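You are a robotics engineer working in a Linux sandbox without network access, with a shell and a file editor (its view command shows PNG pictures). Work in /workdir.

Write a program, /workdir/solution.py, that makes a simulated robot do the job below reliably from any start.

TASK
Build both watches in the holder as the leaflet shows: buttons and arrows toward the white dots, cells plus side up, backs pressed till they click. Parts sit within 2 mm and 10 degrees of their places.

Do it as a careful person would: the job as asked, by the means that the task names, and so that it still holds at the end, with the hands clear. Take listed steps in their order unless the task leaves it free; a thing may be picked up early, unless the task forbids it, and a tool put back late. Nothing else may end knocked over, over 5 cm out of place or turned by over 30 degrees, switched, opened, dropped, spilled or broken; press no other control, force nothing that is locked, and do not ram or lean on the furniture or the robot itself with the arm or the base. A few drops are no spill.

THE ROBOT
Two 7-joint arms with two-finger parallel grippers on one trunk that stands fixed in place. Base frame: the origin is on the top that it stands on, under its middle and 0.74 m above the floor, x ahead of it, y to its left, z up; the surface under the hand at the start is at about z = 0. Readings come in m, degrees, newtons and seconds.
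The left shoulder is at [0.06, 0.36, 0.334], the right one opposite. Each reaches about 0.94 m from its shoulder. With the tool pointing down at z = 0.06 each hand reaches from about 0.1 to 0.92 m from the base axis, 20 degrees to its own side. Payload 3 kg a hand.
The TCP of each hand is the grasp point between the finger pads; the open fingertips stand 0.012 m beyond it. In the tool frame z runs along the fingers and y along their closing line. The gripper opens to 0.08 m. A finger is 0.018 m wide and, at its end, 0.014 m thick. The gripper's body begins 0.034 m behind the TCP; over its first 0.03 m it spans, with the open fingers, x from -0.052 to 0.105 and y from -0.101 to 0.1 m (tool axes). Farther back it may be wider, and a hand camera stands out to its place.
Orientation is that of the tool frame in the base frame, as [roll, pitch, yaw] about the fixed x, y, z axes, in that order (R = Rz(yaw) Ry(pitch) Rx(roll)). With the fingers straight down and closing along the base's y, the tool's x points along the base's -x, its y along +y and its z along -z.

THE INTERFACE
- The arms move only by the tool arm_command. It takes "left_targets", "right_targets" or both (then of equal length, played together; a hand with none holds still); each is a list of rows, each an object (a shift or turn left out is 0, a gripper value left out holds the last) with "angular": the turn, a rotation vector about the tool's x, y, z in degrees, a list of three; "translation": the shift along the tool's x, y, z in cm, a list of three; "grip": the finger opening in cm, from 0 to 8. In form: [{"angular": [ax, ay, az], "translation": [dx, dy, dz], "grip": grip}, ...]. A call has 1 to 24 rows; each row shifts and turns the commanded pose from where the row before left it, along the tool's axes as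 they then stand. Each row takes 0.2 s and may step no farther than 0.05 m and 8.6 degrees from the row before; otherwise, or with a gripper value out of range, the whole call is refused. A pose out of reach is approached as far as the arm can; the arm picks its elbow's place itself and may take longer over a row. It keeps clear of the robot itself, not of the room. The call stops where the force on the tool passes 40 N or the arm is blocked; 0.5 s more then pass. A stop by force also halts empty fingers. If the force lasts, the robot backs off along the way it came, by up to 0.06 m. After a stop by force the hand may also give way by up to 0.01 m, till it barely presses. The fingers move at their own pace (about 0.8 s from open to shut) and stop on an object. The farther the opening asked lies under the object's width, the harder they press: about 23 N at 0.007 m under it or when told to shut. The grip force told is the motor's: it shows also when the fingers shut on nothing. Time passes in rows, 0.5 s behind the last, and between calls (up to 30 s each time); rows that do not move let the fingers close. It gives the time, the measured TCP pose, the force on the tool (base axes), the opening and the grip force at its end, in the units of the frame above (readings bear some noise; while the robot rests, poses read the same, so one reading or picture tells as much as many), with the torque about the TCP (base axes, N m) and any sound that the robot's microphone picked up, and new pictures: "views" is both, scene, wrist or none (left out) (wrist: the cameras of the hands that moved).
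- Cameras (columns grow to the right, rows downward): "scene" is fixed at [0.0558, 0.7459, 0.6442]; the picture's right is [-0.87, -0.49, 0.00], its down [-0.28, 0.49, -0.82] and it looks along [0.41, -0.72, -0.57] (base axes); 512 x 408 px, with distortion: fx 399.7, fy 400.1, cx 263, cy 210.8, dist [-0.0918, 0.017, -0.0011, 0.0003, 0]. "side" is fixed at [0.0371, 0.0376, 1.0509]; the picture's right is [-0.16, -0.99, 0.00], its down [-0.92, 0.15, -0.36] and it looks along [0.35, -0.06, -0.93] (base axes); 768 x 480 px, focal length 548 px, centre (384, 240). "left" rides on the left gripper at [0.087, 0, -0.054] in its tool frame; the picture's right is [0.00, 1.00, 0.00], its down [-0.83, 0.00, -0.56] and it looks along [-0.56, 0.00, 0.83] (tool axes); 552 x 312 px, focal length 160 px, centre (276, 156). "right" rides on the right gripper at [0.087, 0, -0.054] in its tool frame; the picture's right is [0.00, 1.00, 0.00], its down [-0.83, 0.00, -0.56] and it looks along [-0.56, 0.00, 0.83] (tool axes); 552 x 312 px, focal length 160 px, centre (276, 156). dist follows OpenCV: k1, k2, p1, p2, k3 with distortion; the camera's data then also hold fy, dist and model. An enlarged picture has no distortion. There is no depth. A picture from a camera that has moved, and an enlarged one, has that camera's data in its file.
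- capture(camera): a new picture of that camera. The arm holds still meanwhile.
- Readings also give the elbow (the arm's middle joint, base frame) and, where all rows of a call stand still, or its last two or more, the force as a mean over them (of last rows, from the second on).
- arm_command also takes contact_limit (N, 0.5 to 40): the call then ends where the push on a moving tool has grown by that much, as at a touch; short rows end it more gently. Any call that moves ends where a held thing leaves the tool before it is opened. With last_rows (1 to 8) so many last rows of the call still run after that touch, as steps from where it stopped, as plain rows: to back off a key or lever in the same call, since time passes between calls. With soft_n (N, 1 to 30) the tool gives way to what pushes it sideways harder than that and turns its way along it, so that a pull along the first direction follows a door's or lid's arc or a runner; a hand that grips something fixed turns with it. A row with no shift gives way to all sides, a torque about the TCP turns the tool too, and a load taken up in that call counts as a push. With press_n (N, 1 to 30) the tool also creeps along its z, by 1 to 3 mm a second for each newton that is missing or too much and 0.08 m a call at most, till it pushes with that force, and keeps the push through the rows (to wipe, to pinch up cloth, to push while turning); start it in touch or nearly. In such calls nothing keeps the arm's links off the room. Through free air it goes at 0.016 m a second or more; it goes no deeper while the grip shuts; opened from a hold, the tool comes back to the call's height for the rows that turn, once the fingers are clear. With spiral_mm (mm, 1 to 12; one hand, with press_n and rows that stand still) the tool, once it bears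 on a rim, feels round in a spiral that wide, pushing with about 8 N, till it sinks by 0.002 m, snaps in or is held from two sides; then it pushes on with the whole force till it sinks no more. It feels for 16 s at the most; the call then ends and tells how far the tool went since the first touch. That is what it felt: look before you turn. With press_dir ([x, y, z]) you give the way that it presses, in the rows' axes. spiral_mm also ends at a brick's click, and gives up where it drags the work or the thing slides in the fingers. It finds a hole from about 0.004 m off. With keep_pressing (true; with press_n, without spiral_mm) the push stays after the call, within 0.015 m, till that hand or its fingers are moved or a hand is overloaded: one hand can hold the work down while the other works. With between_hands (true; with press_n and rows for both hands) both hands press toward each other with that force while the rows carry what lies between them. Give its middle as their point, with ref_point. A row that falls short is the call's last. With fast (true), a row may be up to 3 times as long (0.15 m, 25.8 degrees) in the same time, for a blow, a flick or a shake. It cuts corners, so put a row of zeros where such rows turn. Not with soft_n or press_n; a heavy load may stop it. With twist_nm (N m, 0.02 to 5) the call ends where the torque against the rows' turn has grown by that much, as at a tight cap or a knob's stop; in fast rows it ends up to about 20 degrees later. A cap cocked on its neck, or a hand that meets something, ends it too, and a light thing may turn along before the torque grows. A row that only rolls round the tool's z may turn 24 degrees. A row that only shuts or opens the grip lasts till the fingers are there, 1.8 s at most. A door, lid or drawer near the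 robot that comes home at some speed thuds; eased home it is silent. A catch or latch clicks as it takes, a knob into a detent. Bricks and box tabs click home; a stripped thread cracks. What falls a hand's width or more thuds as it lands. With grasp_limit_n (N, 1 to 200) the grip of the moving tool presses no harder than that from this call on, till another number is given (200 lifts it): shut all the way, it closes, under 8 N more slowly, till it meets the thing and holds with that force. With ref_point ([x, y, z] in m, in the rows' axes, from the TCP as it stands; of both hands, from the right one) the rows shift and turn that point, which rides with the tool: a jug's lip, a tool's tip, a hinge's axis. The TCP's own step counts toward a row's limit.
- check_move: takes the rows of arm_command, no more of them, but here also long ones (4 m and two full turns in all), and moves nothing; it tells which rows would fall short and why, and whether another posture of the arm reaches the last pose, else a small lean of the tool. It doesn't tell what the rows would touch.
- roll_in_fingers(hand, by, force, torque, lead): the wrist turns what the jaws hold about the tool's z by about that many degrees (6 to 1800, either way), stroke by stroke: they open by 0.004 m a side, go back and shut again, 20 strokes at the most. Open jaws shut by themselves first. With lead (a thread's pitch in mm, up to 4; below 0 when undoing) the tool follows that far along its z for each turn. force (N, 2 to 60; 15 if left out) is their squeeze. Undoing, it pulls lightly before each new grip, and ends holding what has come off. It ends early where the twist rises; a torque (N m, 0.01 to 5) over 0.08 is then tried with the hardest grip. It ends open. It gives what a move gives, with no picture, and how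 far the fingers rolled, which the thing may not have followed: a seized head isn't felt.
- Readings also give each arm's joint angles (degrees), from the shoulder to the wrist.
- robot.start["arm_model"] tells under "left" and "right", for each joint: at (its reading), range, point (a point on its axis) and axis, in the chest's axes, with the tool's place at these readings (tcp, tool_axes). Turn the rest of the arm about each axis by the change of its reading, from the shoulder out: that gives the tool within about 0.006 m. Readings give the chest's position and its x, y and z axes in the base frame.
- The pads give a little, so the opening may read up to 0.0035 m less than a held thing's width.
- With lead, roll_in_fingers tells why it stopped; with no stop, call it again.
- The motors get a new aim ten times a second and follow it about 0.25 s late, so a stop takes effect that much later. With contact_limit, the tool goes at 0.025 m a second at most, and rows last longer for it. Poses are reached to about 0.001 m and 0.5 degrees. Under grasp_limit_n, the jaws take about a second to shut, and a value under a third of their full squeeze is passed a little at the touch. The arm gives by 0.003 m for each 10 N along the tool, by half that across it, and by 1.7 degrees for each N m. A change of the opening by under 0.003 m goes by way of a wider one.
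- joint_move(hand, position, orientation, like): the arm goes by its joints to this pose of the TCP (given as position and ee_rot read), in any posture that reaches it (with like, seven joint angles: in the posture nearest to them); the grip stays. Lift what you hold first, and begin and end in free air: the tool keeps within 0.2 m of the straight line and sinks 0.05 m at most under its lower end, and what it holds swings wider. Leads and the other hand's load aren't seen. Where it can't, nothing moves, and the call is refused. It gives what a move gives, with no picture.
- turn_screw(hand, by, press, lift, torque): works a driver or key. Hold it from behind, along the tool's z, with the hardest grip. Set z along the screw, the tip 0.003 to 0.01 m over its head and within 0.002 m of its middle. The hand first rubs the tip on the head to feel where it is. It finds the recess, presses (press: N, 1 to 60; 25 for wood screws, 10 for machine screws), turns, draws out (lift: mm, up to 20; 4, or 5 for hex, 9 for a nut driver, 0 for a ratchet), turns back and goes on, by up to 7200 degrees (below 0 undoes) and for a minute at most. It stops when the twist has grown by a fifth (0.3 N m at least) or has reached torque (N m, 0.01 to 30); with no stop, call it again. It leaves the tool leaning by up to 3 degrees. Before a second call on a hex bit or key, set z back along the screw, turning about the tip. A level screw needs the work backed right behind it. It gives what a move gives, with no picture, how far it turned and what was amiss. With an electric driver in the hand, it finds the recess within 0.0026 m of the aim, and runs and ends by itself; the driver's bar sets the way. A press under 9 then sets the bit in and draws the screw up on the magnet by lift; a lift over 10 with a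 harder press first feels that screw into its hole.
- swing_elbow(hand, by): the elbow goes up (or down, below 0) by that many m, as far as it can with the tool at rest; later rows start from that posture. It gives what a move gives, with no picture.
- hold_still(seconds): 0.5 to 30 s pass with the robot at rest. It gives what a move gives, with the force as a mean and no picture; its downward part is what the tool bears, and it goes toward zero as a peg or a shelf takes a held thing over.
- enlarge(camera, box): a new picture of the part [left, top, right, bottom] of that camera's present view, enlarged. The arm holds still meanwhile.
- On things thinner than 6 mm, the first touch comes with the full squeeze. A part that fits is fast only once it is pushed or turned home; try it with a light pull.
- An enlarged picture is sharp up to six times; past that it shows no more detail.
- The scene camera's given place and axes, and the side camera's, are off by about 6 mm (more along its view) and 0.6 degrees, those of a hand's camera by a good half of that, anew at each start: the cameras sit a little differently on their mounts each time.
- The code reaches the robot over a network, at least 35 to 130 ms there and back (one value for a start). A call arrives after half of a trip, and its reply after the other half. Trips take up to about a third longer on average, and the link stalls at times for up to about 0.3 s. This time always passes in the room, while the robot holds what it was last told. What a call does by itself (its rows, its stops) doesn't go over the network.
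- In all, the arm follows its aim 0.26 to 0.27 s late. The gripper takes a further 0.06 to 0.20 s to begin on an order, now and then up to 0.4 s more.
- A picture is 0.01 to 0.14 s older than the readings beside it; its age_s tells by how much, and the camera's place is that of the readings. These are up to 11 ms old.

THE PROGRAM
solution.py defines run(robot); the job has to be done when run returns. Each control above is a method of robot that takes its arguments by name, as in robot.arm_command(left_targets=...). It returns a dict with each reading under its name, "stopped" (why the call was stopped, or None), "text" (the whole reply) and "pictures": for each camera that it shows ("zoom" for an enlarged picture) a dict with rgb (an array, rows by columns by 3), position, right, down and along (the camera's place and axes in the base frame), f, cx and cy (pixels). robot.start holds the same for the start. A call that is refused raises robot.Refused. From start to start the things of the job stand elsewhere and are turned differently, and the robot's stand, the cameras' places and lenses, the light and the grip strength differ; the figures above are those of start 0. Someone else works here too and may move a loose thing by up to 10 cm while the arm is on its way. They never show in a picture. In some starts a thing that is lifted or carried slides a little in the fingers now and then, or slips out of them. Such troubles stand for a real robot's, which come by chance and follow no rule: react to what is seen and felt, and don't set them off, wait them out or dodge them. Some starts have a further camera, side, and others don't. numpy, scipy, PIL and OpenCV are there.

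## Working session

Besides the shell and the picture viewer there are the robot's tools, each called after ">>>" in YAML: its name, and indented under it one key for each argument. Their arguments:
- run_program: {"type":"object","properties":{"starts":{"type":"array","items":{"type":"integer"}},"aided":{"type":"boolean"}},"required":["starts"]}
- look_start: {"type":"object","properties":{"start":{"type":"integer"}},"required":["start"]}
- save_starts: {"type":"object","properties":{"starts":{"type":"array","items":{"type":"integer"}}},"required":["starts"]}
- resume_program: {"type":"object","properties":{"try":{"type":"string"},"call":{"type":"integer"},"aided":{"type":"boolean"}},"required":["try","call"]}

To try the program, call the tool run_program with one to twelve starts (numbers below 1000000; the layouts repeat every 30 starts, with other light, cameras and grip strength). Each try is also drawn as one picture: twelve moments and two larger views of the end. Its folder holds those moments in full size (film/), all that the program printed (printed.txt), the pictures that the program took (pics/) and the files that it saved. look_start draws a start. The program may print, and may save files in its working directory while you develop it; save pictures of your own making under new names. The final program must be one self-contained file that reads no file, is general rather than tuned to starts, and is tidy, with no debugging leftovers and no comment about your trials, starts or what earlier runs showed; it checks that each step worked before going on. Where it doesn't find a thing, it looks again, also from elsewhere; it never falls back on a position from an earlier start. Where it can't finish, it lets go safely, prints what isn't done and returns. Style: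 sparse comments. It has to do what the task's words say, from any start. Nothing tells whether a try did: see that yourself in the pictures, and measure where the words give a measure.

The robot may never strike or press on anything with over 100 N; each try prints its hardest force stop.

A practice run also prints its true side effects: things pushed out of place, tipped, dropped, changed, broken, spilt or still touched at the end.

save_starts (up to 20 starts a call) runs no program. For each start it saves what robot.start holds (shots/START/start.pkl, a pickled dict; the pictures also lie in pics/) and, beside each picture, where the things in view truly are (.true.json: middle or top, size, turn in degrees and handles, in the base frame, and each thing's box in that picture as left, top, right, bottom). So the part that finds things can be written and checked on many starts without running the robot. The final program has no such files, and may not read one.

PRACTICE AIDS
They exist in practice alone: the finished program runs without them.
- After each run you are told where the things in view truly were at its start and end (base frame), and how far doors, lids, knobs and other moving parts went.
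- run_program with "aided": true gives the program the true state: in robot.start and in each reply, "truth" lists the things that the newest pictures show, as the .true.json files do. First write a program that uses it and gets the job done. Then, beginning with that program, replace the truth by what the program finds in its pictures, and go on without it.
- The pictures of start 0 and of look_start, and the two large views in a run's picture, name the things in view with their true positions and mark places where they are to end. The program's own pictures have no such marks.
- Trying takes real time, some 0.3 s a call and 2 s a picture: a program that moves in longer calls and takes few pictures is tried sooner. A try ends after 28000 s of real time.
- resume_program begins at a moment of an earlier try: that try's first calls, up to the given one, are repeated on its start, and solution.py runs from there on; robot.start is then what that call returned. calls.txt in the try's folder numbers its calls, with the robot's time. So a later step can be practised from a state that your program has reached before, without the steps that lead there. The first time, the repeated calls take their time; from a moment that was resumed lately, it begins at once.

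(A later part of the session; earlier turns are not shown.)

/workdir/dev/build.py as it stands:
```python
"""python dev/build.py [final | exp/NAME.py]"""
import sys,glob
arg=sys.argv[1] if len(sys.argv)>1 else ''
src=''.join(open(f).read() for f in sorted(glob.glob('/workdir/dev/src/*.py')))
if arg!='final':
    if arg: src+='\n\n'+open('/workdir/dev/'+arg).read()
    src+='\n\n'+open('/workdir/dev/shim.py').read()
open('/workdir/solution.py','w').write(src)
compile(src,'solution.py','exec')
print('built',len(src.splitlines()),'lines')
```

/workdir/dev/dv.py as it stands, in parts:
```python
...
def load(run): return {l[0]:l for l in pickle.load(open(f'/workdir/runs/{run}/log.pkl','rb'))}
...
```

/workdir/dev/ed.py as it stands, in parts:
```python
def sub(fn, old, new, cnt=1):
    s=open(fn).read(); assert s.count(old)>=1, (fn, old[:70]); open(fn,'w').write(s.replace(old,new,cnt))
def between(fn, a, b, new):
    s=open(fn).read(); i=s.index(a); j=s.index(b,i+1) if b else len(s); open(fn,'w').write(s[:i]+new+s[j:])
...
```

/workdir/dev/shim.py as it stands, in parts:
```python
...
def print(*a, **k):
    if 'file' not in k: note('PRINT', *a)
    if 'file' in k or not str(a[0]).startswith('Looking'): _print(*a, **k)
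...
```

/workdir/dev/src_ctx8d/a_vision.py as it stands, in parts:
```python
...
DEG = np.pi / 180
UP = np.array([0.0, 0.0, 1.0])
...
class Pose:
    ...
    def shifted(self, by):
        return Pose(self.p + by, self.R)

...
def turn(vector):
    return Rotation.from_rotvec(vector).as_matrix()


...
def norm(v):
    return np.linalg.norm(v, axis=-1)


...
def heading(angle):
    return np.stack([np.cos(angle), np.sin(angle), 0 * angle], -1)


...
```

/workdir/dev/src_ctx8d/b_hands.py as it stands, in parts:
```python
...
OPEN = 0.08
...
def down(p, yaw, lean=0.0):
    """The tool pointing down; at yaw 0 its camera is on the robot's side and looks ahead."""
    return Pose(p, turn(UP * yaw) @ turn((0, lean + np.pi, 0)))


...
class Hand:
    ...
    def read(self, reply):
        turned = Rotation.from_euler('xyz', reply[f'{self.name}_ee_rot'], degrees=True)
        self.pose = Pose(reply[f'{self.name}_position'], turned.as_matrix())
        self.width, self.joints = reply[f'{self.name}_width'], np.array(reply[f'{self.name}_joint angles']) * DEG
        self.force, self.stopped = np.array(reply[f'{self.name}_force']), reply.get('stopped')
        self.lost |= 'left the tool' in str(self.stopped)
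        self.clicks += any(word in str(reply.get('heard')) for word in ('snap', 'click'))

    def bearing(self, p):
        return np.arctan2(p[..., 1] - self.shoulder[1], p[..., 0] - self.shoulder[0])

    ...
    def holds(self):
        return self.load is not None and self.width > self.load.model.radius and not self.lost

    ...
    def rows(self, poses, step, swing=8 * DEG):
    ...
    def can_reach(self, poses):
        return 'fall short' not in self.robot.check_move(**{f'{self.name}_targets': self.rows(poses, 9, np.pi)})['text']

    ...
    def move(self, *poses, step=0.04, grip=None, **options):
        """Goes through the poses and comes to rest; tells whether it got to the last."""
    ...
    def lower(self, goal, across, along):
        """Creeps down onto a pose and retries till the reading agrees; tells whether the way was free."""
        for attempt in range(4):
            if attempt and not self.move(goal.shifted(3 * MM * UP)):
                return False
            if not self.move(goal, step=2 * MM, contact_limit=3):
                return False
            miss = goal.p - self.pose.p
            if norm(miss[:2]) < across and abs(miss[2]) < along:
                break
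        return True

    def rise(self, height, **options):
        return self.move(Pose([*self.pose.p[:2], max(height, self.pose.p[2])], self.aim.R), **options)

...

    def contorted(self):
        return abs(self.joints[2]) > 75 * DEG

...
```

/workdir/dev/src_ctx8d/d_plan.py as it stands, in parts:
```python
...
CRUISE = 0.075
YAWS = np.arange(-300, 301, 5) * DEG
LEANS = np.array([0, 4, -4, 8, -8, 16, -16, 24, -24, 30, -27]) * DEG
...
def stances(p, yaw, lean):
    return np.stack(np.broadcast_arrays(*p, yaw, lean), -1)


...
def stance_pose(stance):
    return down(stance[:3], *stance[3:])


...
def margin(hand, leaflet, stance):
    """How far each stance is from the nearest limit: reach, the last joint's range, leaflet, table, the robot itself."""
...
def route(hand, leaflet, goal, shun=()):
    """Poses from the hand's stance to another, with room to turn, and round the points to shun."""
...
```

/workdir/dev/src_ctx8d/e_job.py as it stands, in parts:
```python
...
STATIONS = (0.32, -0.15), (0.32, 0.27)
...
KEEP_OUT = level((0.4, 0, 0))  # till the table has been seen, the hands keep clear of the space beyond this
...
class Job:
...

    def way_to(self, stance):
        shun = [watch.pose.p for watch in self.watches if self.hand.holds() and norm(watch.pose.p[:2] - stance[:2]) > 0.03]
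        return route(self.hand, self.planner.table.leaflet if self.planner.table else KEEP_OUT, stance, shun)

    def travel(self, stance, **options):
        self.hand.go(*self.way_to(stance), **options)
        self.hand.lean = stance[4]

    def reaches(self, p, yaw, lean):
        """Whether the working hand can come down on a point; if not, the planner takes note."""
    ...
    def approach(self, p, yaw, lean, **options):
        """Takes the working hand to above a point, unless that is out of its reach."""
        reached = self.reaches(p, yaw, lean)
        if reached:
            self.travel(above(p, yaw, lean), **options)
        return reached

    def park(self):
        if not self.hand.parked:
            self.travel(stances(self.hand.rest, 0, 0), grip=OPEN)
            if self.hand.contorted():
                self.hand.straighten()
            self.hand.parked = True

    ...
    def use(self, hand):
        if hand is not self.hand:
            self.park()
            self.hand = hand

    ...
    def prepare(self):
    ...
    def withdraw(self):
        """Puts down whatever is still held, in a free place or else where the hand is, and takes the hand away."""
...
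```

```bash
cd /workdir && cat dev/src/c_table.py; cat dev/ed.py
```

```text
# ---------------------------------------------------------------- the table from above

MAP_CORNER, MAP_SIZE = np.array([-0.05, -0.75, 0.015]), (750, 1500)  # one pixel a millimetre, rows along x
TILES = [[u, v, u + 220, v + 124] for u in (58, 274) for v in (0, 120)]
PAD_HEIGHT, RAIL_HEIGHT = 18 * MM, 12 * MM
SEAT = {SHELL: 0.0, BOARD: 2 * MM, RING: 6 * MM, CELL: 6 * MM, BACK: 13.7 * MM}  # a part's foot above the pad
LEAFLET_WIDTH, LEAFLET_HEIGHT, LEAFLET_SLOPE = 0.42, 0.27, 0.5


class Thing:
    def __init__(self, model, colour, pose, share=1.0):
        self.model, self.colour, self.pose, self.share = model, colour, pose, share

    @property
    def lies_right(self):
        return self.model.upright and self.pose.tilt < ASKEW

    @property
    def fallen(self):
        """Whether it is a flat part down on the table, where other things may hide it and hem it in."""
        return self.model.kind is not SHELL and self.pose.p[2] < RAIL_HEIGHT - 3 * MM


def map_point(i, j):
    return MAP_CORNER + MM * np.stack([i, j, 0 * i], -1)


def map_index(P):
    return tuple(np.moveaxis(np.clip(np.rint((P - MAP_CORNER)[..., :2] / MM), 0, np.array(MAP_SIZE) - 1).astype(int), -1, 0))


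def classify(tone, r, radius):
    """The models that a round patch suggests, and its colour."""
    def mean(values, inner, outer):
        return values[(r >= inner) & (r < outer)].mean()
    light, red, blue = tone.mean(2), tone[..., 0] - tone[..., 1], tone[..., 2] - tone[..., 1]
    if radius > 20:
        models = [BACK] * bool(mean(light, 8, 12) > max(-0.35, mean(light, 0, 6) + 0.15))
        for colour, tinted in (('orange', red > 0.3), ('teal', (red < -0.3) & (blue > -0.2))):
            if mean(tinted, 17, 26) > 0.2:
                return [PAD] if mean(tinted, 0, 14) > 0.8 else [SHELL, *models], colour
        return models, None
    if radius < 15:
        return [CELL] * bool(mean(light, 0, 10) > max(-0.2, mean(light, 14, 17) + 0.1)), None
    if mean((red < -0.25) & (blue < -0.2), 8, 17) > 0.3:
        return [BOARD, RING], None
    return [RING] * bool(mean(light, 14, 17) > max(0, mean(light, 0, 11) + 0.1)), None


class TopView:
    """Pictures from one place, laid flat on the table. Tone is log colour, relative to the table's."""

    def __init__(self, shots):
        self.eye = shots[0].camera.p
        tone, source = np.zeros((*MAP_SIZE, 3), np.float32), np.zeros(MAP_SIZE, np.uint8)
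        for number, shot in enumerate(shots, 1):
            lens = np.array([[shot.f, 0, shot.centre[0]], [0, shot.f, shot.centre[1]], [0, 0, 1]])
            warp = lens @ shot.camera.R.T @ np.c_[(0, MM, 0), (MM, 0, 0), MAP_CORNER - self.eye]
            flat = cv2.warpPerspective(np.log(shot.rgb + 6), warp, MAP_SIZE[::-1], borderValue=(-1e4,) * 3,
                                       flags=cv2.INTER_LINEAR | cv2.WARP_INVERSE_MAP)
            inside = flat[..., 0] > 0
            tone[inside], source[inside] = flat[inside], number
        tone[source > 0] -= np.median(tone[source > 0], axis=0)
        self.tone, self.seen = cv2.GaussianBlur(tone, (0, 0), 1), cv2.erode(source, np.ones((9, 9))) > 0
        seams = cv2.morphologyEx(source, cv2.MORPH_GRADIENT, np.ones((3, 3))) > 0
        gx, gy = np.gradient(self.tone, axis=(0, 1))
        square = ((gx + 1j * gy) ** 2).mean(2) * self.seen * ~seams
        self.contrast = np.sqrt(abs(square))
        self.grain = square / (self.contrast * (self.contrast + 0.03) + 1e-9)

    def rounds(self):
        """Yields the place, radius, likely models and colour of every round thing, the larger first."""
        k = np.arange(-30, 31)
        offset = k[:, None] + 1j * k
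        for radius in (21.5, 18.5, 12.3):
            band = np.exp(-((abs(offset) - radius) / 1.2) ** 2)
            kernel = band / band.sum() * np.exp(2j * np.angle(offset))
            score = cv2.filter2D(self.grain.real, -1, kernel.real) + cv2.filter2D(self.grain.imag, -1, kernel.imag)
            peaks = np.argwhere(((score > 0.35) & (score == maximum_filter(score, 25)))[30:-30, 30:-30]) + 30
            for i, j in sorted(peaks, key=lambda peak: -score[tuple(peak)]):
                yield map_point(i, j), radius * MM, *classify(self.tone[i - 30:i + 31, j - 30:j + 31], abs(offset), radius)

    def guess(self, model, p):
        top, foot = {PAD: (PAD_HEIGHT, PAD_HEIGHT), SHELL: (0.022, 0.008)}.get(model.kind, (0.016, RAIL_HEIGHT))
        return level([*(self.eye + (p - self.eye) * (top - self.eye[2]) / (p - self.eye)[2])[:2], foot])

    def steps(self):
        """Where the table gives way to something brighter beyond."""
        light = self.tone.mean(2)
        near, far = np.roll(light, 3, 0), np.roll(light, -3, 0)
        return np.clip(np.minimum((far - near) / 0.25, (near + 0.6) / 0.2), 0, 1) * self.seen


class Table:
    """What several top views tell together: the leaflet's foot, with x pointing behind it, and the clutter."""

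    def __init__(self, views):
        i, j = np.indices(MAP_SIZE)
        ranges = np.array([norm(map_point(i, j) - view.eye) + 9 * ~view.seen for view in views])
        contrast, light = (np.choose(ranges.argmin(0), maps) for maps in zip(*[(v.contrast, v.tone.mean(2)) for v in views]))
        self.busy = (contrast > 0.035) | (ranges.min(0) > 9)
        self.bare = ~self.busy & (abs(light) < 0.45)
        steps, best = np.max([view.steps() for view in views], axis=0), 0.3
        self.leaflet = level((max(map_point(*np.nonzero(view.seen))[:, 0].max() for view in views), 0, 0))
        for yaw in np.arange(-25, 25, 0.5) * DEG:
            frame = level((0.36, 0, 0), yaw) @ Pose((0, -0.6, 0))
            warp = np.c_[frame.R[1::-1, 1::-1], (frame.p - MAP_CORNER)[1::-1] / MM]
            strip = cv2.warpAffine(steps, warp, (1200, 280), flags=cv2.INTER_LINEAR | cv2.WARP_INVERSE_MAP)
            score = uniform_filter1d(strip, round(LEAFLET_WIDTH / MM), axis=1, mode='constant')
            if score.max() > best:
                best, (i, j) = score.max(), np.unravel_index(score.argmax(), score.shape)
                self.leaflet = frame @ Pose((i * MM, j * MM, 0))

    def printed(self, p):
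        """Whether a thing seen at this point can only be a picture on the leaflet."""
        x, y, _ = self.leaflet.inv()(p)
        return x > 0 and abs(y) < LEAFLET_WIDTH / 2


def pad_beneath(shot, part, colour):
    """The holder's pad under a shell or back, if its pegs show around it."""
    raised = shot.at_height(part.pose, PAD_HEIGHT + SEAT[part.model])
    pad = level((*raised.p[:2], PAD_HEIGHT), raised.yaw)
    shot.screens += [(SHELL.solid, pad), (part.model.solid, raised)]
    pad, share = locate(shot, PAD, pad, MM, turning=True, slack=(MM, DEG))
    if share < 0.55 or part.pose.tilt > 6 * DEG:
        return []
    part.pose = raised
    return [Thing(PAD, colour, pad, share)]


def scan(hand, things, wanted, dropped, any_side):
    """Looks over the table from where the hand is, and adds each thing that a closer picture bears out."""
    def new(model, p):
        gaps = [10 * MM if model.kind is dropped or other.model is PAD else other.model.radius for other in things]
        return all(norm((p - other.pose.p)[:2]) > gap for other, gap in zip(things, gaps))

    def search(model):
        method = hunt if model.kind is dropped else partial(locate, turning=True)
        return method(shot, model, view.guess(model, p), 6 * MM, 22 * MM, slack=(6 * MM, 2 * DEG))
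    view = TopView([hand.enlarge(box) for box in TILES])
    for p, radius, models, colour in view.rounds():
        if dropped and any_side and abs(radius - dropped.radius) < 2 * MM and (colour or dropped is not SHELL):
            models = models + dropped.sides
        models = [model for model in models if wanted(p) and new(model, p)]
        if models:
            shot = hand.snap(models[0].outline(view.guess(models[0], p), 10 * MM))
            pose, share, model = identify(models, search)
            if share > (0.62 if model.kind is not CELL or pose.tilt < 2 * ASKEW else GOOD) and new(model, pose.p):
                part = Thing(model, colour if model.kind in (PAD, SHELL) else None, shot.above_table(pose), share)
                things += [part] + (pad_beneath(shot, part, colour) if model in (SHELL, BACK) else [])
    return view
def sub(fn, old, new, cnt=1):
    s=open(fn).read(); assert s.count(old)>=1, (fn, old[:70]); open(fn,'w').write(s.replace(old,new,cnt))
def between(fn, a, b, new):
    s=open(fn).read(); i=s.index(a); j=s.index(b,i+1) if b else len(s); open(fn,'w').write(s[:i]+new+s[j:])
A='dev/src/a_vision.py'; B='dev/src/b_hands.py'; C='dev/src/c_table.py'; D='dev/src/d_plan.py'; E='dev/src/e_job.py'
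```

```bash
cd /workdir && cat > dev/exp/p1.py <<'EOF'
def run(robot):
    job = Job(robot)
    hand = job.hand = job.hands[1]
    print('pose', hand.pose.p*1000, 'yaw', hand.yaw/DEG, 'q', hand.joints/DEG, 'R', hand.pose.R[:, 2])
    lean = np.arcsin(-(turn(-UP*hand.yaw) @ hand.pose.R[:, 2])[0])
    print('lean', lean/DEG)
    hand.lean = lean
    hand.aim = down(hand.pose.p, hand.yaw, lean)
    way = job.way_to(stances(hand.rest, 0, 0))
    for w in way: print(' way', w.p*1000, np.arctan2(-w.R[0,1], w.R[1,1])/DEG)
    print('margin', margin(hand, KEEP_OUT, np.r_[hand.pose.p, hand.yaw, hand.lean][None])*1000)
    print(robot.check_move(right_targets=hand.rows(way, 0.04))['text'])
    print(robot.check_move(right_targets=hand.rows(way, 9, np.pi))['text'])
    for dz in (0.02, 0.05, 0.1):
        print(dz, robot.check_move(right_targets=hand.rows([hand.aim.shifted(UP*dz)], 0.04))['text'])
    ok = hand.move(*way, grip=OPEN)
    print(ok, robot.last['text'])
EOF
python dev/build.py exp/p1.py
```

```text
built 1595 lines
```

>>> resume_program:
  try: "040_start141"
  call: 336
  aided: true

```text
start 141: the program ran to its end; ended at 430 s after 6 calls; force stops 0; side effects: none; picture: runs/041_start141/film.png
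truly, at the start (base frame, m): twin case holder middle [0.194, -0.052, 0.013], turned 7.0 degrees; teal watch shell middle [0.162, 0.094, 0.007], turned 162.0 degrees; green display board middle [0.408, -0.195, 0.014], turned -63.0 degrees; white spacer ring middle [0.343, -0.198, 0.015], turned -88.0 degrees; coin cell middle [0.281, -0.2, 0.015], turned -88.0 degrees; orange watch shell middle [0.383, -0.002, 0.007], turned 69.0 degrees; green display board middle [0.411, -0.263, 0.014], turned -108.0 degrees; white spacer ring middle [0.345, -0.266, 0.015], turned -88.0 degrees; coin cell middle [0.283, -0.268, 0.015], turned -48.0 degrees; steel back cover middle [0.388, 0.159, 0.015], turned -90.0 degrees; steel back cover middle [0.292, 0.159, 0.015], turned -90.0 degrees; watch leaflet middle [0.623, -0.082, 0.133], turned -97.0 degrees; case tray middle [0.34, 0.195, 0.006], turned -90.0 degrees; movement tray middle [0.344, -0.232, 0.006], turned -88.0 degrees
truly, at the end (base frame, m): twin case holder middle [0.194, -0.052, 0.013], turned 7.0 degrees; teal watch shell middle [0.151, -0.056, 0.025], turned 5.0 degrees; green display board middle [0.239, -0.046, 0.022], turned 6.0 degrees; white spacer ring middle [0.24, -0.046, 0.026], turned -88.0 degrees; coin cell middle [0.241, -0.046, 0.026], turned -87.0 degrees; orange watch shell middle [0.241, -0.046, 0.025], turned 6.0 degrees; green display board middle [0.149, -0.056, 0.022], turned 6.0 degrees; white spacer ring middle [0.15, -0.056, 0.026], turned -87.0 degrees; coin cell middle [0.15, -0.056, 0.026], turned -34.0 degrees; steel back cover middle [0.15, -0.056, 0.033], turned -42.0 degrees; steel back cover middle [0.24, -0.046, 0.033], turned -90.0 degrees; movement tray middle [0.344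, -0.232, 0.006], turned -88.0 degrees; case tray middle [0.34, 0.195, 0.006], turned -90.0 degrees
pose [149.5 -58.8  74.7] yaw 79.89999999999999 q [ 32.9   5.2  23.6 168.5 -63.6  -1.2  40. ] R [ 0.   0.1 -1. ]
lean -7.8999999999999995
 way [149.5 -58.8 150. ] 79.89999999999999
 way [ 350. -100.  240.] 39.949999999999996
 way [ 355. -566.  330.] -0.0
margin [7.1]
right hand would fall short: row 1, 2, 3, 4, 5, 6, 7, 8, 9, 10, 11, 12, 13, 14, 15, 16, 17, 18, 19, 20 (row 1: joint 4 at its end (1 is at the shoulder); short by 0.033 m and 0.0 degrees; another posture of the arm reaches the last pose)
right hand would fall short: row 1, 2, 3 (row 1: joint 4 at its end (1 is at the shoulder); short by 0.071 m and 0.0 degrees; another posture of the arm reaches the last pose)
0.02 right hand would fall short: row 1 (row 1: the arm can't take that pose from this posture; short by 0.016 m and 0.0 degrees; another posture of the arm reaches the last pose)
0.05 right hand would fall short: row 1, 2 (row 1: the arm can't take that pose from this posture; short by 0.021 m and 0.0 degrees; another posture of the arm reaches the last pose)
0.1 right hand would fall short: row 1, 2, 3 (row 1: the arm can't take that pose from this posture; short by 0.03 m and 0.0 degrees; another posture of the arm reaches the last pose)
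False t: 429.6
left_position: [0.3571, 0.5649, 0.3293]
left_ee_rot: [180.0, -0.3, 179.7]
left_force: [1.4, -0.1, -0.4]
left_moment: [0.01, 0.07, -0.02]
left_width: 0.0797
left_grasp_force: 0.0
left_joint angles: [9.9, -43.5, -39.8, 149.7, -28.2, 69.2, -10.7]
left_elbow: [-0.0999, 0.4412, 0.61]
right_position: [0.1498, -0.0597, 0.0786]
right_ee_rot: [180.0, 8.0, -100.1]
right_force: [0.2, 0.1, 1.1]
right_moment: [-0.01, 0.02, 0.02]
right_width: 0.0795
right_grasp_force: 0.1
right_joint angles: [28.5, 3.3, 29.5, 170.6, -53.7, -1.7, 31.7]
right_elbow: [0.1224, -0.2812, 0.6468]
right hand out of reach, approached as far as the arm can: row 1 (row 1: joint 4 at its end (1 is at the shoulder); short by 0.034 m and 0.0 degrees)
right joints allow a turn about the tool's z of: [100.0, -20.0]
chest position: [0.0001, 0.0, 0.334]
chest axes: [[1.0, 0.0, 0.0], [0.0, 1.0, 0.0], [0.0, 0.0, 1.0]]
mishaps 0
sim 429.6 real 2 cpu 1 calls 6 pictures 0
```

```bash
cd /workdir
python - <<'EOF'
import sys; sys.path.insert(0,'dev')
from ed import *
sub(B, '''    def contorted(self):
''', '''    def folded(self):
        return self.joints[3] > 160 * DEG

    def contorted(self):
''')
sub(E, '''    def way_to(self, stance):
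        shun = [watch.pose.p for watch in self.watches if self.hand.holds() and norm(watch.pose.p[:2] - stance[:2]) > 0.03]
        return route(self.hand, self.planner.table.leaflet if self.planner.table else KEEP_OUT, stance, shun)
''', '''    @property
    def leaflet(self):
        return self.planner.table.leaflet if self.planner.table else KEEP_OUT

    def way_to(self, stance):
        shun = [watch.pose.p for watch in self.watches if self.hand.holds() and norm(watch.pose.p[:2] - stance[:2]) > 0.03]
        return route(self.hand, self.leaflet, stance, shun)
''')
sub(E, '''            return True
        if self.hand.contorted() and not''', '''            return True
        if self.hand.folded() and self.unfold():
            return self.reaches(p, yaw, lean)
        if self.hand.contorted() and not''')
sub(E, '''    def park(self):
        if not self.hand.parked:
            self.travel(stances(self.hand.rest, 0, 0), grip=OPEN)
''', '''    def unfold(self):
        """Takes an arm that is hemmed in by its joints' ranges to a nearby stance with more room; tells if it did."""
        hand = self.hand
        spots = hand.pose.p + 0.08 * heading(np.arange(0, 360, 20) * DEG) + 0.03 * UP
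        near = stances(spots.T, hand.yaw, hand.lean)
        room = margin(hand, self.leaflet, near)
        poses = [stance_pose(near[k]) for k in np.argsort(-room)[:5] if room[k] > 0]
        return any(hand.can_reach([pose]) and hand.move(pose, step=0.03) for pose in poses)

    def park(self):
        if not self.hand.parked:
            rest = stances(self.hand.rest, 0, 0)
            for _ in range(2):
                if self.hand.can_reach(self.way_to(rest)) or not self.unfold():
                    break
            self.travel(rest, grip=OPEN)
''')
EOF
cat > dev/exp/p2.py <<'EOF'
def run(robot):
    job = Job(robot)
    hand = job.hand = job.hands[1]
    lean = np.arcsin(-(turn(-UP*hand.yaw) @ hand.pose.R[:, 2])[0])
    hand.lean = lean
    hand.aim = down(hand.pose.p, hand.yaw, lean)
    job.withdraw()
    print(open('trace.txt').read())
    print(hand.pose.p, hand.joints/DEG)
EOF
python dev/build.py exp/p2.py
```

```text
built 1609 lines
```

>>> resume_program:
  try: "040_start141"
  call: 336
  aided: true

```text
start 141: the program ran to its end; ended at 445 s after 11 calls; force stops 0; side effects: none; picture: runs/042_start141/film.png
truly, at the start (base frame, m): twin case holder middle [0.194, -0.052, 0.013], turned 7.0 degrees; teal watch shell middle [0.162, 0.094, 0.007], turned 162.0 degrees; green display board middle [0.408, -0.195, 0.014], turned -63.0 degrees; white spacer ring middle [0.343, -0.198, 0.015], turned -88.0 degrees; coin cell middle [0.281, -0.2, 0.015], turned -88.0 degrees; orange watch shell middle [0.383, -0.002, 0.007], turned 69.0 degrees; green display board middle [0.411, -0.263, 0.014], turned -108.0 degrees; white spacer ring middle [0.345, -0.266, 0.015], turned -88.0 degrees; coin cell middle [0.283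, -0.268, 0.015], turned -48.0 degrees; steel back cover middle [0.388, 0.159, 0.015], turned -90.0 degrees; steel back cover middle [0.292, 0.159, 0.015], turned -90.0 degrees; watch leaflet middle [0.623, -0.082, 0.133], turned -97.0 degrees; case tray middle [0.34, 0.195, 0.006], turned -90.0 degrees; movement tray middle [0.344, -0.232, 0.006], turned -88.0 degrees
truly, at the end (base frame, m): twin case holder middle [0.194, -0.052, 0.013], turned 7.0 degrees
 429.2 c1   move r rise<withdraw True [149.9 -59.7  75.7] y80 err [ 0.4 -0.9  0.7] w55.3 F [-0.3  0.4  0.4]
 429.2 c2 SHORT ["right hand would fall short: row 1, 2, 3 (row 1: the arm can't take that pose from this posture; short by 0.072 m and 0.0 degrees; another posture of the arm reaches the last pose)"]
 431.2 c4 STOPPED stopped in row 2 (right hand): the arm was blocked (arm near the robot's body); the commanded pose is now the measured one
 431.2 c4   move r unfold<park False [166.3 -53.4  80.9] y80 err [-58.8 -21.1 -24.8] w55.3 F [ 0.  -0.1  0. ]
 432.4 c6 STOPPED stopped in row 1 (right hand): the arm was blocked (arm near the robot's body); the commanded pose is now the measured one
 432.4 c6   move r unfold<park False [174.3 -53.9  83.1] y80 err [-55.6   5.8 -22.6] w55.3 F [ 1.2 -0.8 -0.4]
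 434.2 c8   move r unfold<park True [211.4  -9.2 105.8] y80 err [ 0.2 -0.9  0.1] w55.3 F [ 0.7 -0.6  0.1]
 439.4 c10   move r travel<park True [ 353.1 -566.9  329.4] y0 err [-1.9 -0.9 -0.6] w79.6 F [-0.6 -0.2  0.3] q [-148   64  125  148  -47   84    6]
 445.4 c11 STRAIGHTEN right [ 352.9 -567.4  329.3] [-13.9 -36.  -20.  151.4 -12.6  63.2 -24.5]

[ 0.4 -0.6  0.3] [-13.9 -36.  -20.  151.4 -12.6  63.2 -24.5]
mishaps 0
sim 445.4 real 9 cpu 0 calls 11 pictures 0
```

```bash
cd /workdir && grep -l "robot's body" runs/*/trace.txt | tr '\n' ' '; echo; grep -h "robot's body" runs/0[23]*/trace.txt | cut -c1-150 | head; python - <<'EOF'
import sys; sys.path.insert(0,'dev')
from ed import *
between(E, "    def unfold(self):", "    def park(self):", '''    def unfold(self):
        """Takes an arm that is folded to its limit away from its shoulder; tells whether it did."""
        hand = self.hand
        ways = heading(hand.bearing(hand.pose.p) + np.array([0, 1, -1, 2, -2, 3, -3]) * 20 * DEG)
        near = stances((hand.pose.p + 0.07 * ways + 0.02 * UP).T, hand.yaw, hand.lean)
        poses = map(stance_pose, near[margin(hand, self.leaflet, near) > 0.01])
        return any(hand.can_reach([pose]) and hand.move(pose, step=0.03) for pose in poses)

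''')
EOF
python dev/build.py exp/p2.py
```

```text
runs/015_start1/trace.txt runs/015_start13/trace.txt runs/015_start6/trace.txt runs/015_start8/trace.txt runs/015_start9/trace.txt runs/016_start13/trace.txt runs/016_start8/trace.txt runs/017_start10/trace.txt runs/017_start11/trace.txt runs/017_start13/trace.txt runs/017_start9/trace.txt runs/018_start10/trace.txt runs/018_start19/trace.txt runs/018_start22/trace.txt runs/020_start1/trace.txt runs/021_start26/trace.txt runs/022_start30/trace.txt runs/023_start0/trace.txt runs/028_start31/trace.txt runs/029_start50/trace.txt runs/034_start103/trace.txt runs/035_start109/trace.txt runs/035_start110/trace.txt runs/037_start103/trace.txt runs/038_start103/trace.txt runs/039_start116/trace.txt runs/042_start141/trace.txt 
 382.0 c299 SHORT ["right hand would fall short: row 2, 3, 4 (row 2: the arm would meet the robot's body; short by 0.019 m and 1.0 degrees; no clear p
 167.3 c130 STOPPED stopped in row 1 (left hand): the arm was blocked (arm near the robot's body); the commanded pose is now the measured one
 167.3 c130 PRINT Looking again: the left hand did not get through: stopped in row 1 (left hand): the arm was blocked (arm near the robot's body); the
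 414.8 c327 SHORT ["right hand would fall short: row 4 (row 4: the arm would meet the robot's body; short by 0.006 m and 0.0 degrees; no clear posture
 687.3 c615 SHORT ["left hand would fall short: row 2, 3, 4 (row 2: the arm would meet the robot's body; short by 0.316 m and 25.0 degrees; no clear p
 687.3 c616 SHORT ["left hand would fall short: row 2, 3, 4 (row 2: the arm would meet the robot's body; short by 0.316 m and 25.0 degrees; no clear p
 687.3 c617 SHORT ["left hand would fall short: row 2, 3, 4 (row 2: the arm would meet the robot's body; short by 0.316 m and 25.0 degrees; no clear p
 687.3 c618 SHORT ["left hand would fall short: row 2, 3, 4 (row 2: the arm would meet the robot's body; short by 0.316 m and 25.0 degrees; no clear p
 687.3 c619 SHORT ["left hand would fall short: row 2, 3, 4 (row 2: the arm would meet the robot's body; short by 0.316 m and 25.0 degrees; no clear p
 687.3 c620 SHORT ["left hand would fall short: row 2, 3, 4 (row 2: the arm would meet the robot's body; short by 0.316 m and 25.0 degrees; no clear p
built 1608 lines
```

>>> resume_program:
  try: "040_start141"
  call: 336
  aided: true

```text
start 141: the program ran to its end; ended at 442 s after 7 calls; force stops 0; side effects: none; picture: runs/043_start141/film.png
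truly, at the start (base frame, m): twin case holder middle [0.194, -0.052, 0.013], turned 7.0 degrees; teal watch shell middle [0.162, 0.094, 0.007], turned 162.0 degrees; green display board middle [0.408, -0.195, 0.014], turned -63.0 degrees; white spacer ring middle [0.343, -0.198, 0.015], turned -88.0 degrees; coin cell middle [0.281, -0.2, 0.015], turned -88.0 degrees; orange watch shell middle [0.383, -0.002, 0.007], turned 69.0 degrees; green display board middle [0.411, -0.263, 0.014], turned -108.0 degrees; white spacer ring middle [0.345, -0.266, 0.015], turned -88.0 degrees; coin cell middle [0.283, -0.268, 0.015], turned -48.0 degrees; steel back cover middle [0.388, 0.159, 0.015], turned -90.0 degrees; steel back cover middle [0.292, 0.159, 0.015], turned -90.0 degrees; watch leaflet middle [0.623, -0.082, 0.133], turned -97.0 degrees; case tray middle [0.34, 0.195, 0.006], turned -90.0 degrees; movement tray middle [0.344, -0.232, 0.006], turned -88.0 degrees
truly, at the end (base frame, m): twin case holder middle [0.194, -0.052, 0.013], turned 7.0 degrees
 429.2 c1   move r rise<withdraw True [149.9 -59.7  75.7] y80 err [ 0.4 -0.9  0.7] w55.3 F [-0.3  0.4  0.4]
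 429.2 c2 SHORT ["right hand would fall short: row 1, 2, 3 (row 1: the arm can't take that pose from this posture; short by 0.072 m and 0.0 degrees; another posture of the arm reaches the last pose)"]
 431.0 c4   move r unfold<park True [191.2  -4.8  95.5] y80 err [-0.5 -1.2 -0.2] w55.3 F [-0.1  0.7  1.1]
 436.9 c6   move r travel<park True [ 354.9 -566.1  328.9] y0 err [-0.1 -0.1 -1.1] w79.6 F [0.2 0.  0.6] q [-148   63  125  147  -47   84    5]
 442.4 c7 STRAIGHTEN right [ 355.  -565.8  329.1] [-13.9 -35.4 -19.5 151.  -12.2  63.7 -24.6]

[ 0.4 -0.6  0.3] [-13.9 -35.4 -19.5 151.  -12.2  63.7 -24.6]
mishaps 0
sim 442.4 real 8 cpu 1 calls 7 pictures 0
```

```bash
cd /workdir && cat > dev/exp/p3.py <<'EOF'
def run(robot):
    job = Job(robot)
    job.prepare()
    rng = np.random.default_rng(3); out = []
    _unfold = job.unfold
    def unfold():
        r = _unfold(); out[-1] += f' U{int(r)}'; return r
    job.unfold = unfold
    k = 0
    while k < 60:
        hand = job.hands[(k // 10) % 2]
        st = np.array([rng.uniform(0.1, 0.3), rng.uniform(-0.3, 0.3), 0.03, rng.choice(YAWS), rng.choice(LEANS[:7])])
        m = margin(hand, KEEP_OUT, st[None])[0]
        reach = norm((st[:3] - 0.21 * stance_pose(st).R[:, 2])[:2] - hand.shoulder[:2])
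        if not 0.002 < m < 0.02 or reach > 0.305: continue
        k += 1
        out.append(f'{k} {hand.name[0]} {np.rint(st[:2]*1000).astype(int)} y{st[3]/DEG:.0f} l{st[4]/DEG:.0f} m{m*1000:.0f}')
        job.planner.failures = []
        try:
            job.use(hand)
            if not job.approach(st[:3], st[3], st[4]):
                out[-1] += ' unreachable'; continue
            out[-1] += f' q4 {hand.joints[3]/DEG:.0f}'
            if k % 2:
                job.park()
            else:
                out[-1] += f' station {job.approach(np.array([*STATIONS[hand.side > 0], 0.33]), 0, 20 * DEG)}'
        except Trouble as t:
            out[-1] += f' TROUBLE {t}'
            hand.rise(CRUISE)
    job.withdraw()
    open('out.txt', 'w').write('\n'.join(out))
    print(sum('TROUBLE' in o for o in out), sum(' U' in o for o in out), sum('False' in o for o in out))
EOF
python dev/build.py exp/p3.py
```

```text
built 1632 lines
```

>>> run_program:
  starts: [141]
  aided: true

```text
start 141: the program ran to its end; ended at 594 s after 281 calls; force stops 0; side effects: none; picture: runs/044_start141/film.png
truly, at the start (base frame, m): twin case holder middle [0.194, -0.052, 0.013], turned 7.0 degrees; teal watch shell middle [0.162, 0.094, 0.007], turned 162.0 degrees; green display board middle [0.408, -0.195, 0.014], turned -63.0 degrees; white spacer ring middle [0.343, -0.198, 0.015], turned -88.0 degrees; coin cell middle [0.281, -0.2, 0.015], turned -88.0 degrees; orange watch shell middle [0.383, -0.002, 0.007], turned 69.0 degrees; green display board middle [0.411, -0.263, 0.014], turned -108.0 degrees; white spacer ring middle [0.345, -0.266, 0.015], turned -88.0 degrees; coin cell middle [0.283, -0.268, 0.015], turned -48.0 degrees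; steel back cover middle [0.388, 0.159, 0.015], turned -90.0 degrees; steel back cover middle [0.292, 0.159, 0.015], turned -90.0 degrees; watch leaflet middle [0.623, -0.082, 0.133], turned -97.0 degrees; case tray middle [0.34, 0.195, 0.006], turned -90.0 degrees; movement tray middle [0.344, -0.232, 0.006], turned -88.0 degrees
truly, at the end (base frame, m): twin case holder middle [0.194, -0.052, 0.013], turned 7.0 degrees; teal watch shell middle [0.162, 0.094, 0.007], turned 162.0 degrees; green display board middle [0.408, -0.195, 0.014], turned -63.0 degrees; white spacer ring middle [0.343, -0.198, 0.015], turned -88.0 degrees; coin cell middle [0.281, -0.2, 0.015], turned -88.0 degrees; orange watch shell middle [0.383, -0.002, 0.007], turned 69.0 degrees; green display board middle [0.411, -0.263, 0.014], turned -108.0 degrees; white spacer ring middle [0.345, -0.266, 0.015], turned -88.0 degrees; coin cell middle [0.283, -0.268, 0.015], turned -48.0 degrees; steel back cover middle [0.388, 0.159, 0.015], turned -90.0 degrees; steel back cover middle [0.292, 0.159, 0.015], turned -90.0 degrees
2 2 0
mishaps 0
sim 594.4 real 361 cpu 6 calls 281 pictures 2
```

```bash
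cd /workdir && d=$(ls -d runs/*_start141 | tail -1); cat $d/out.txt | cut -c1-170; echo; grep -c STOPPED $d/trace.txt
```

```text
1 l [186  52] y-200 l16 m19 q4 162
2 l [212 100] y-20 l-4 m12 q4 174 station True
3 l [176  96] y-120 l4 m20 q4 174
4 l [243 143] y-140 l8 m7 q4 173 station True
5 l [256  82] y-230 l16 m4 q4 152
6 l [195 112] y-180 l0 m4 TROUBLE the left hand did not get through: out of reach
7 l [182 100] y-200 l-4 m20 U1 q4 172
8 l [147  77] y15 l16 m17 q4 168 station True
9 l [263 211] y-150 l-16 m2 q4 173
10 l [190 109] y-170 l-4 m9 q4 170 station True
11 r [ 285 -130] y200 l8 m18 q4 168
12 r [ 140 -148] y50 l16 m4 q4 174 station True
13 r [195 -57] y100 l-16 m8 q4 160
14 r [146 -91] y180 l-8 m14 q4 172 station True
15 r [ 294 -289] y180 l-16 m13 q4 173
16 r [ 282 -250] y-15 l16 m16 q4 172 station True
17 r [ 280 -135] y230 l8 m8 unreachable
18 r [ 276 -164] y-60 l16 m3 q4 167 station True
19 r [ 267 -182] y45 l4 m10 q4 174
20 r [ 125 -107] y260 l-8 m11 unreachable
21 l [173  85] y-45 l-4 m5 q4 167
22 l [243 122] y-180 l8 m5 q4 174 station True
23 l [270 158] y-100 l-4 m6 q4 167
24 l [265 141] y35 l-8 m19 q4 165 station True
25 l [259 112] y-40 l-8 m11 q4 165
26 l [190 109] y-160 l16 m3 q4 171 station True
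27 l [114  76] y-5 l0 m11 unreachable
28 l [224 136] y-5 l8 m19 q4 166 station True
29 l [289 167] y5 l-4 m11 q4 166
30 l [275 106] y-15 l-16 m9 q4 164 station True
31 r [ 192 -114] y180 l-8 m16 q4 172
32 r [ 259 -226] y55 l16 m17 q4 173 station True
33 r [ 298 -189] y-15 l0 m15 q4 167
34 r [131 -97] y100 l4 m8 q4 171 station True
35 r [ 270 -101] y5 l-16 m18 q4 162
36 r [248 -79] y195 l16 m19 q4 172 station True
37 r [ 247 -105] y60 l-8 m9 q4 165
38 r [277 -96] y225 l16 m6 TROUBLE the right hand did not get through: out of reach
39 r [268 -82] y225 l16 m12 U1 q4 155
40 r [183 -84] y70 l-4 m9 q4 166 station True
41 l [247 136] y-125 l-8 m8 q4 171
42 l [223 126] y-165 l-8 m19 q4 171 station True
43 l [107 137] y-70 l16 m7 q4 169
44 l [233 118] y-5 l0 m20 q4 166 station True
45 l [121  96] y-105 l8 m19 q4 170
46 l [209 110] y-200 l0 m14 q4 174 station True
47 l [225  90] y-5 l-16 m7 q4 166
48 l [262 112] y-75 l-8 m16 q4 164 station True
49 l [247 130] y10 l-4 m12 q4 166
50 l [275  88] y-220 l16 m13 q4 169 station True
51 r [ 235 -126] y-15 l0 m14 q4 167
52 r [ 281 -275] y45 l16 m12 q4 174 station True
53 r [111 -71] y180 l0 m10 unreachable
54 r [134 -91] y-5 l4 m4 q4 168 station True
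55 r [217 -54] y40 l-16 m14 q4 160
56 r [124 -64] y95 l-4 m11 q4 168 station True
57 r [ 299 -175] y-60 l-4 m7 q4 165
58 r [183 -71] y75 l-8 m7 q4 165 station True
59 r [124 -83] y160 l-16 m5 q4 170
60 r [ 258 -124] y25 l-4 m17 q4 166 station True

0
```

```bash
cd /workdir && python - <<'EOF'
import sys; sys.path.insert(0,'dev')
from ed import *
sub(E, '''            for _ in range(2):
                if self.hand.can_reach(self.way_to(rest)) or not self.unfold():
                    break
            self.travel(rest, grip=OPEN)
''', '''            try:
                self.travel(rest, grip=OPEN)
            except Trouble:
                self.unfold()
                self.travel(rest, grip=OPEN)
''')
EOF
python dev/build.py exp/p2.py; sed -n '/# ---- getting about/,/def other/p' dev/src/e_job.py
```

```text
built 1609 lines
    # ---- getting about

    @property
    def leaflet(self):
        return self.planner.table.leaflet if self.planner.table else KEEP_OUT

    def way_to(self, stance):
        shun = [watch.pose.p for watch in self.watches if self.hand.holds() and norm(watch.pose.p[:2] - stance[:2]) > 0.03]
        return route(self.hand, self.leaflet, stance, shun)

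    def travel(self, stance, **options):
        self.hand.go(*self.way_to(stance), **options)
        self.hand.lean = stance[4]

    def reaches(self, p, yaw, lean):
        """Whether the working hand can come down on a point; if not, the planner takes note."""
        if self.hand.can_reach([*self.way_to(above(p, yaw, lean)), down(p, yaw, lean)]):
            return True
        if self.hand.folded() and self.unfold():
            return self.reaches(p, yaw, lean)
        if self.hand.contorted() and not self.hand.parked and not self.hand.holds():
            self.park()
            return self.reaches(p, yaw, lean)
        self.planner.avoid(self.hand, p, yaw, [lean])
        return False

    def approach(self, p, yaw, lean, **options):
        """Takes the working hand to above a point, unless that is out of its reach."""
        reached = self.reaches(p, yaw, lean)
        if reached:
            self.travel(above(p, yaw, lean), **options)
        return reached

    def unfold(self):
        """Takes an arm that is folded to its limit away from its shoulder; tells whether it did."""
        hand = self.hand
        ways = heading(hand.bearing(hand.pose.p) + np.array([0, 1, -1, 2, -2, 3, -3]) * 20 * DEG)
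        near = stances((hand.pose.p + 0.07 * ways + 0.02 * UP).T, hand.yaw, hand.lean)
        poses = map(stance_pose, near[margin(hand, self.leaflet, near) > 0.01])
        return any(hand.can_reach([pose]) and hand.move(pose, step=0.03) for pose in poses)

    def park(self):
        if not self.hand.parked:
            rest = stances(self.hand.rest, 0, 0)
            try:
                self.travel(rest, grip=OPEN)
            except Trouble:
                self.unfold()
                self.travel(rest, grip=OPEN)
            if self.hand.contorted():
                self.hand.straighten()
            self.hand.parked = True

    def other(self):
```

>>> resume_program:
  try: "040_start141"
  call: 336
  aided: true

```text
start 141: the program ran to its end; ended at 445 s after 6 calls; force stops 0; side effects: none; picture: runs/045_start141/film.png
truly, at the start (base frame, m): twin case holder middle [0.194, -0.052, 0.013], turned 7.0 degrees; teal watch shell middle [0.162, 0.094, 0.007], turned 162.0 degrees; green display board middle [0.408, -0.195, 0.014], turned -63.0 degrees; white spacer ring middle [0.343, -0.198, 0.015], turned -88.0 degrees; coin cell middle [0.281, -0.2, 0.015], turned -88.0 degrees; orange watch shell middle [0.383, -0.002, 0.007], turned 69.0 degrees; green display board middle [0.411, -0.263, 0.014], turned -108.0 degrees; white spacer ring middle [0.345, -0.266, 0.015], turned -88.0 degrees; coin cell middle [0.283, -0.268, 0.015], turned -48.0 degrees; steel back cover middle [0.388, 0.159, 0.015], turned -90.0 degrees; steel back cover middle [0.292, 0.159, 0.015], turned -90.0 degrees; watch leaflet middle [0.623, -0.082, 0.133], turned -97.0 degrees; case tray middle [0.34, 0.195, 0.006], turned -90.0 degrees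; movement tray middle [0.344, -0.232, 0.006], turned -88.0 degrees
truly, at the end (base frame, m): twin case holder middle [0.194, -0.052, 0.013], turned 7.0 degrees
 429.2 c1   move r rise<withdraw True [149.9 -59.7  75.7] y80 err [ 0.4 -0.9  0.7] w55.3 F [-0.3  0.4  0.4]
 430.1 c2 SHORT ["right hand out of reach, approached as far as the arm can: row 1 (row 1: the arm can't take that pose from this posture; short by 0.034 m and 0.0 degrees)"]
 430.1 c2   move r travel<park False [149.3 -59.9  78.4] y80 err [-205.7  506.1 -251.6] w79.7 F [ 0.  -0.1  0. ] q [ 29   4  28 170 -55  -2  33]
 431.9 c4   move r unfold<park True [191.3  -3.3  98.3] y80 err [ 0.3  0.4 -0.1] w79.7 F [-0.8 -0.4  0.5]
 437.6 c5   move r travel<park True [ 354.8 -565.3  329.9] y0 err [-0.2  0.7 -0.1] w79.7 F [-0.1 -0.5  0.5] q [-148   63  126  147  -47   84    6]
 444.7 c6 STRAIGHTEN right [ 355.  -565.3  330.3] [-14.  -35.6 -19.3 151.1 -12.3  63.7 -24.5]

[ 0.4 -0.6  0.3] [-14.  -35.6 -19.3 151.1 -12.3  63.7 -24.5]
mishaps 0
sim 444.7 real 10 cpu 0 calls 6 pictures 0
```

```bash
cd /workdir && cp -r dev/src dev/src_ctx9a; cat dev/endstat.py; echo ------; cat dev/endvis2.py; echo -----; ls runs/039_start116 ; python - <<'EOF'
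import pickle,json
L=pickle.load(open('runs/039_start116/log.pkl','rb'))
print(len(L)); 
e=L[-1]; print(e['by'], e['f'], e['centre'])
print(json.dumps(e['truth'])[:2500])
EOF
```

```text
import pickle,glob,numpy as np,sys,collections
np.set_printoptions(precision=2,suppress=True)
R=collections.defaultdict(list)
for d in sorted(sum((glob.glob(f'runs/{r}_*') for r in sys.argv[1:]),[])):
    try: L=pickle.load(open(d+'/log.pkl','rb'))
    except Exception: continue
    if 'Both watches' not in open(d+'/printed.txt').read(): continue
    T=L[-1]['truth']
    if not T: continue
    h=[t for t in T if 'holder' in t['name']]
    if not h: continue
    h=h[0]; a=np.radians(h['yaw']); M=np.array([[np.cos(a),np.sin(a)],[-np.sin(a),np.cos(a)]])
    W={1:{},-1:{}}
    for t in T:
        p=M@(np.array(t['centre'][:2])-h['centre'][:2])*1000
        k=1 if p[0]>0 else -1; p=p-[45*k,0]
        if np.linalg.norm(p)>5: continue
        for n,dx in(('shell',1.3),('board',-1.15),('ring',0),('cell',0),('back',0)):
            if n in t['name']: W[k][n]=p-[dx,0]
    for k,w in W.items():
        for n,p in w.items(): R[n].append(p); R[n+'%+d'%k].append(p)
        for n in('ring','cell','board','shell'):
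            if n in w and 'back' in w: R[n+'-back'].append(w[n]-w['back'])
        if 'ring' in w and 'cell' in w: R['cell-ring'].append(w['cell']-w['ring'])
for n in sorted(R):
    v=np.array(R[n]); r=np.linalg.norm(v,axis=1)
    print(f'{n:11}',len(v),'mean',v.mean(0),'sd',v.std(0),'max',r.max().round(1),'n>2',(r>2).sum())
------
import sys
runs=sys.argv[1:]; sys.argv=sys.argv[:1]
exec(open('/workdir/dev/lv.py').read().split("if __name__")[0])
from multiprocessing import Pool
def one(d):
    L=pickle.load(open(d+'/log.pkl','rb')); W={}
    for i,l in enumerate(L):
        if l['by'][0]!='inspect' or not l['fits']: continue
        name,_,(p,R),share=l['fits'][0]
        if share<0.8 or '_U' in name: continue
        m=globals()[name]; stage=name
        if m is BACK and l['by'][1]=='press':
            stage='AFTER' if L[i-1]['by'][:2]==['inspect','press'] and l['t']-L[i-1]['t']<25 else 'BEFORE'
        g=Pose(*l['fits'][0][1]).shifted(-UP*SEAT[m])
        h=[t for t in l['truth'] if 'holder' in t['name']]
        if not h: continue
        shot=shot_of(l); f=list(shot.screens); z={'AFTER':0.0127}.get(stage,SEAT[m])
        shot.screens=f+[(SHELL.solid,g)]+[(BACK.solid,g.shifted(UP*z))]*(m is BACK)
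        pad,s=locate(shot,PAD,level(g.p,h[0]['yaw']*DEG),1.5*MM,MM,slack=(MM,0.3*DEG))
        if s<0.6: continue
        part=Pose(p,R)
        if m not in(SHELL,BACK):
            shot.screens=f+[(m.solid,part)]
            part,s=locate(shot,SHELL,g,1.5*MM,MM,slack=(MM,0.5*DEG))
            if s<0.6: continue
        e=(part.p-pad.p)[:2]*1000; T=Pose(*l['tool'])
        k=int(np.sign((pad.p-h[0]['centre'])@pad.R[:,0]))
        W.setdefault(k,{})[stage]=dict(e=e,hx=pad.R[:2,0],tx=unit(T.R[:2,0]),lean=np.degrees(np.arcsin(T.R[2,0])),hand=l['hand'],p=pad.p[:2],d=d[-12:],k=k)
    return list(W.values())
ds=sorted(sum((glob.glob(f'/workdir/runs/{r}_*') for r in runs),[]))
with Pool(6) as P: res=sum(P.map(one,ds),[])
pickle.dump(res,open('/workdir/view/endvis2.pkl','wb'))
fr=lambda a,e:np.array([a@e,a[0]*e[1]-a[1]*e[0]])
for st in('SHELL','BOARD','RING','CELL','BACK','BEFORE','AFTER'):
    v=np.array([fr(w[st]['tx'],w[st]['e']) for w in res if st in w]); r=norm(v)
    print(f'{st:7}',len(v),'mean(tool)',v.mean(0),'sd',v.std(0),'radial 50/90/100',np.percentile(r,[50,90,100]))
ws=[w for w in res if 'BEFORE' in w and 'AFTER' in w]
for nm,f in(('tool',lambda w:w['AFTER']['tx']),('base',lambda w:np.array([1,0])),('shoulder',lambda w:unit(w['AFTER']['p']-[0.06,0.36*(1 if w['AFTER']['hand']=='left' else -1)]))):
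    v=np.array([fr(f(w),w['AFTER']['e']-w['BEFORE']['e']) for w in ws]); print('press shift',nm,v.mean(0),v.std(0),np.percentile(norm(v),[10,50,90,100]))
for w in sorted(ws,key=lambda w:-norm(w['AFTER']['e']))[:8]:
    a=w['AFTER']; print(a['d'],a['hand'],'lean',round(a['lean']),'holder frame',*[f"{st[:2]}{fr(w[st]['hx'],w[st]['e']).round(1)}" for st in('SHELL','CELL','BEFORE','AFTER') if st in w])
-----
calls.txt
film
film.png
log.pkl
pics
printed.txt
solution.py
trace.txt
149
['inspect', 'run', 'run', '<module>'] 579.1 [288.1 144.7]
[{"name": "twin case holder", "centre": [0.152, 0.067, 0.013], "size": [0.17, 0.076, 0.026], "yaw": -180.0, "tilt": 0, "foot_top_z": [0.0, 0.026]}, {"name": "teal watch shell", "centre": [0.196, 0.066, 0.025], "size": [0.049, 0.057, 0.014], "yaw": -180.0, "tilt": 0, "foot_top_z": [0.018, 0.032]}, {"name": "green display board", "centre": [0.198, 0.066, 0.022], "size": [0.035, 0.037, 0.004], "yaw": -180.0, "tilt": 0, "foot_top_z": [0.02, 0.024]}, {"name": "white spacer ring", "centre": [0.197, 0.066, 0.026], "size": [0.037, 0.037, 0.005], "yaw": -94.0, "tilt": 0, "foot_top_z": [0.024, 0.029]}, {"name": "coin cell", "centre": [0.197, 0.066, 0.026], "size": [0.024, 0.024, 0.005], "yaw": -94.0, "tilt": 0, "foot_top_z": [0.024, 0.029]}, {"name": "orange watch shell", "centre": [0.106, 0.066, 0.025], "size": [0.049, 0.057, 0.014], "yaw": 178.0, "tilt": 0, "foot_top_z": [0.018, 0.032]}, {"name": "green display board", "centre": [0.109, 0.066, 0.022], "size": [0.035, 0.037, 0.004], "yaw": 177.0, "tilt": 0, "foot_top_z": [0.02, 0.024]}, {"name": "white spacer ring", "centre": [0.108, 0.066, 0.026], "size": [0.037, 0.037, 0.005], "yaw": -97.0, "tilt": 0, "foot_top_z": [0.024, 0.029]}, {"name": "coin cell", "centre": [0.108, 0.066, 0.026], "size": [0.024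, 0.024, 0.005], "yaw": -55.0, "tilt": 0, "foot_top_z": [0.024, 0.029]}, {"name": "steel back cover", "centre": [0.107, 0.066, 0.033], "size": [0.044, 0.044, 0.006], "yaw": -122.0, "tilt": 0, "foot_top_z": [0.03, 0.036]}, {"name": "steel back cover", "centre": [0.197, 0.066, 0.033], "size": [0.044, 0.044, 0.006], "yaw": -86.0, "tilt": 0, "foot_top_z": [0.03, 0.036]}, {"name": "movement tray", "centre": [0.297, -0.133, 0.006], "size": [0.17, 0.24, 0.012], "yaw": -94.0, "tilt": 0, "foot_top_z": [0.0, 0.012]}, {"name": "case tray", "centre": [0.293, 0.304, 0.006], "size": [0.17, 0.24, 0.012], "yaw": -87.0, "tilt": 0, "foot_top_z": [0.0, 0.012]}, {"name": "watch leaflet", "centre": [0.609, 0.092, 0.133], "size": [0.42, 0.193, 0.265], "yaw": -90.0, "tilt": 0, "foot_top_z": [0.0, 0.265]}]
```

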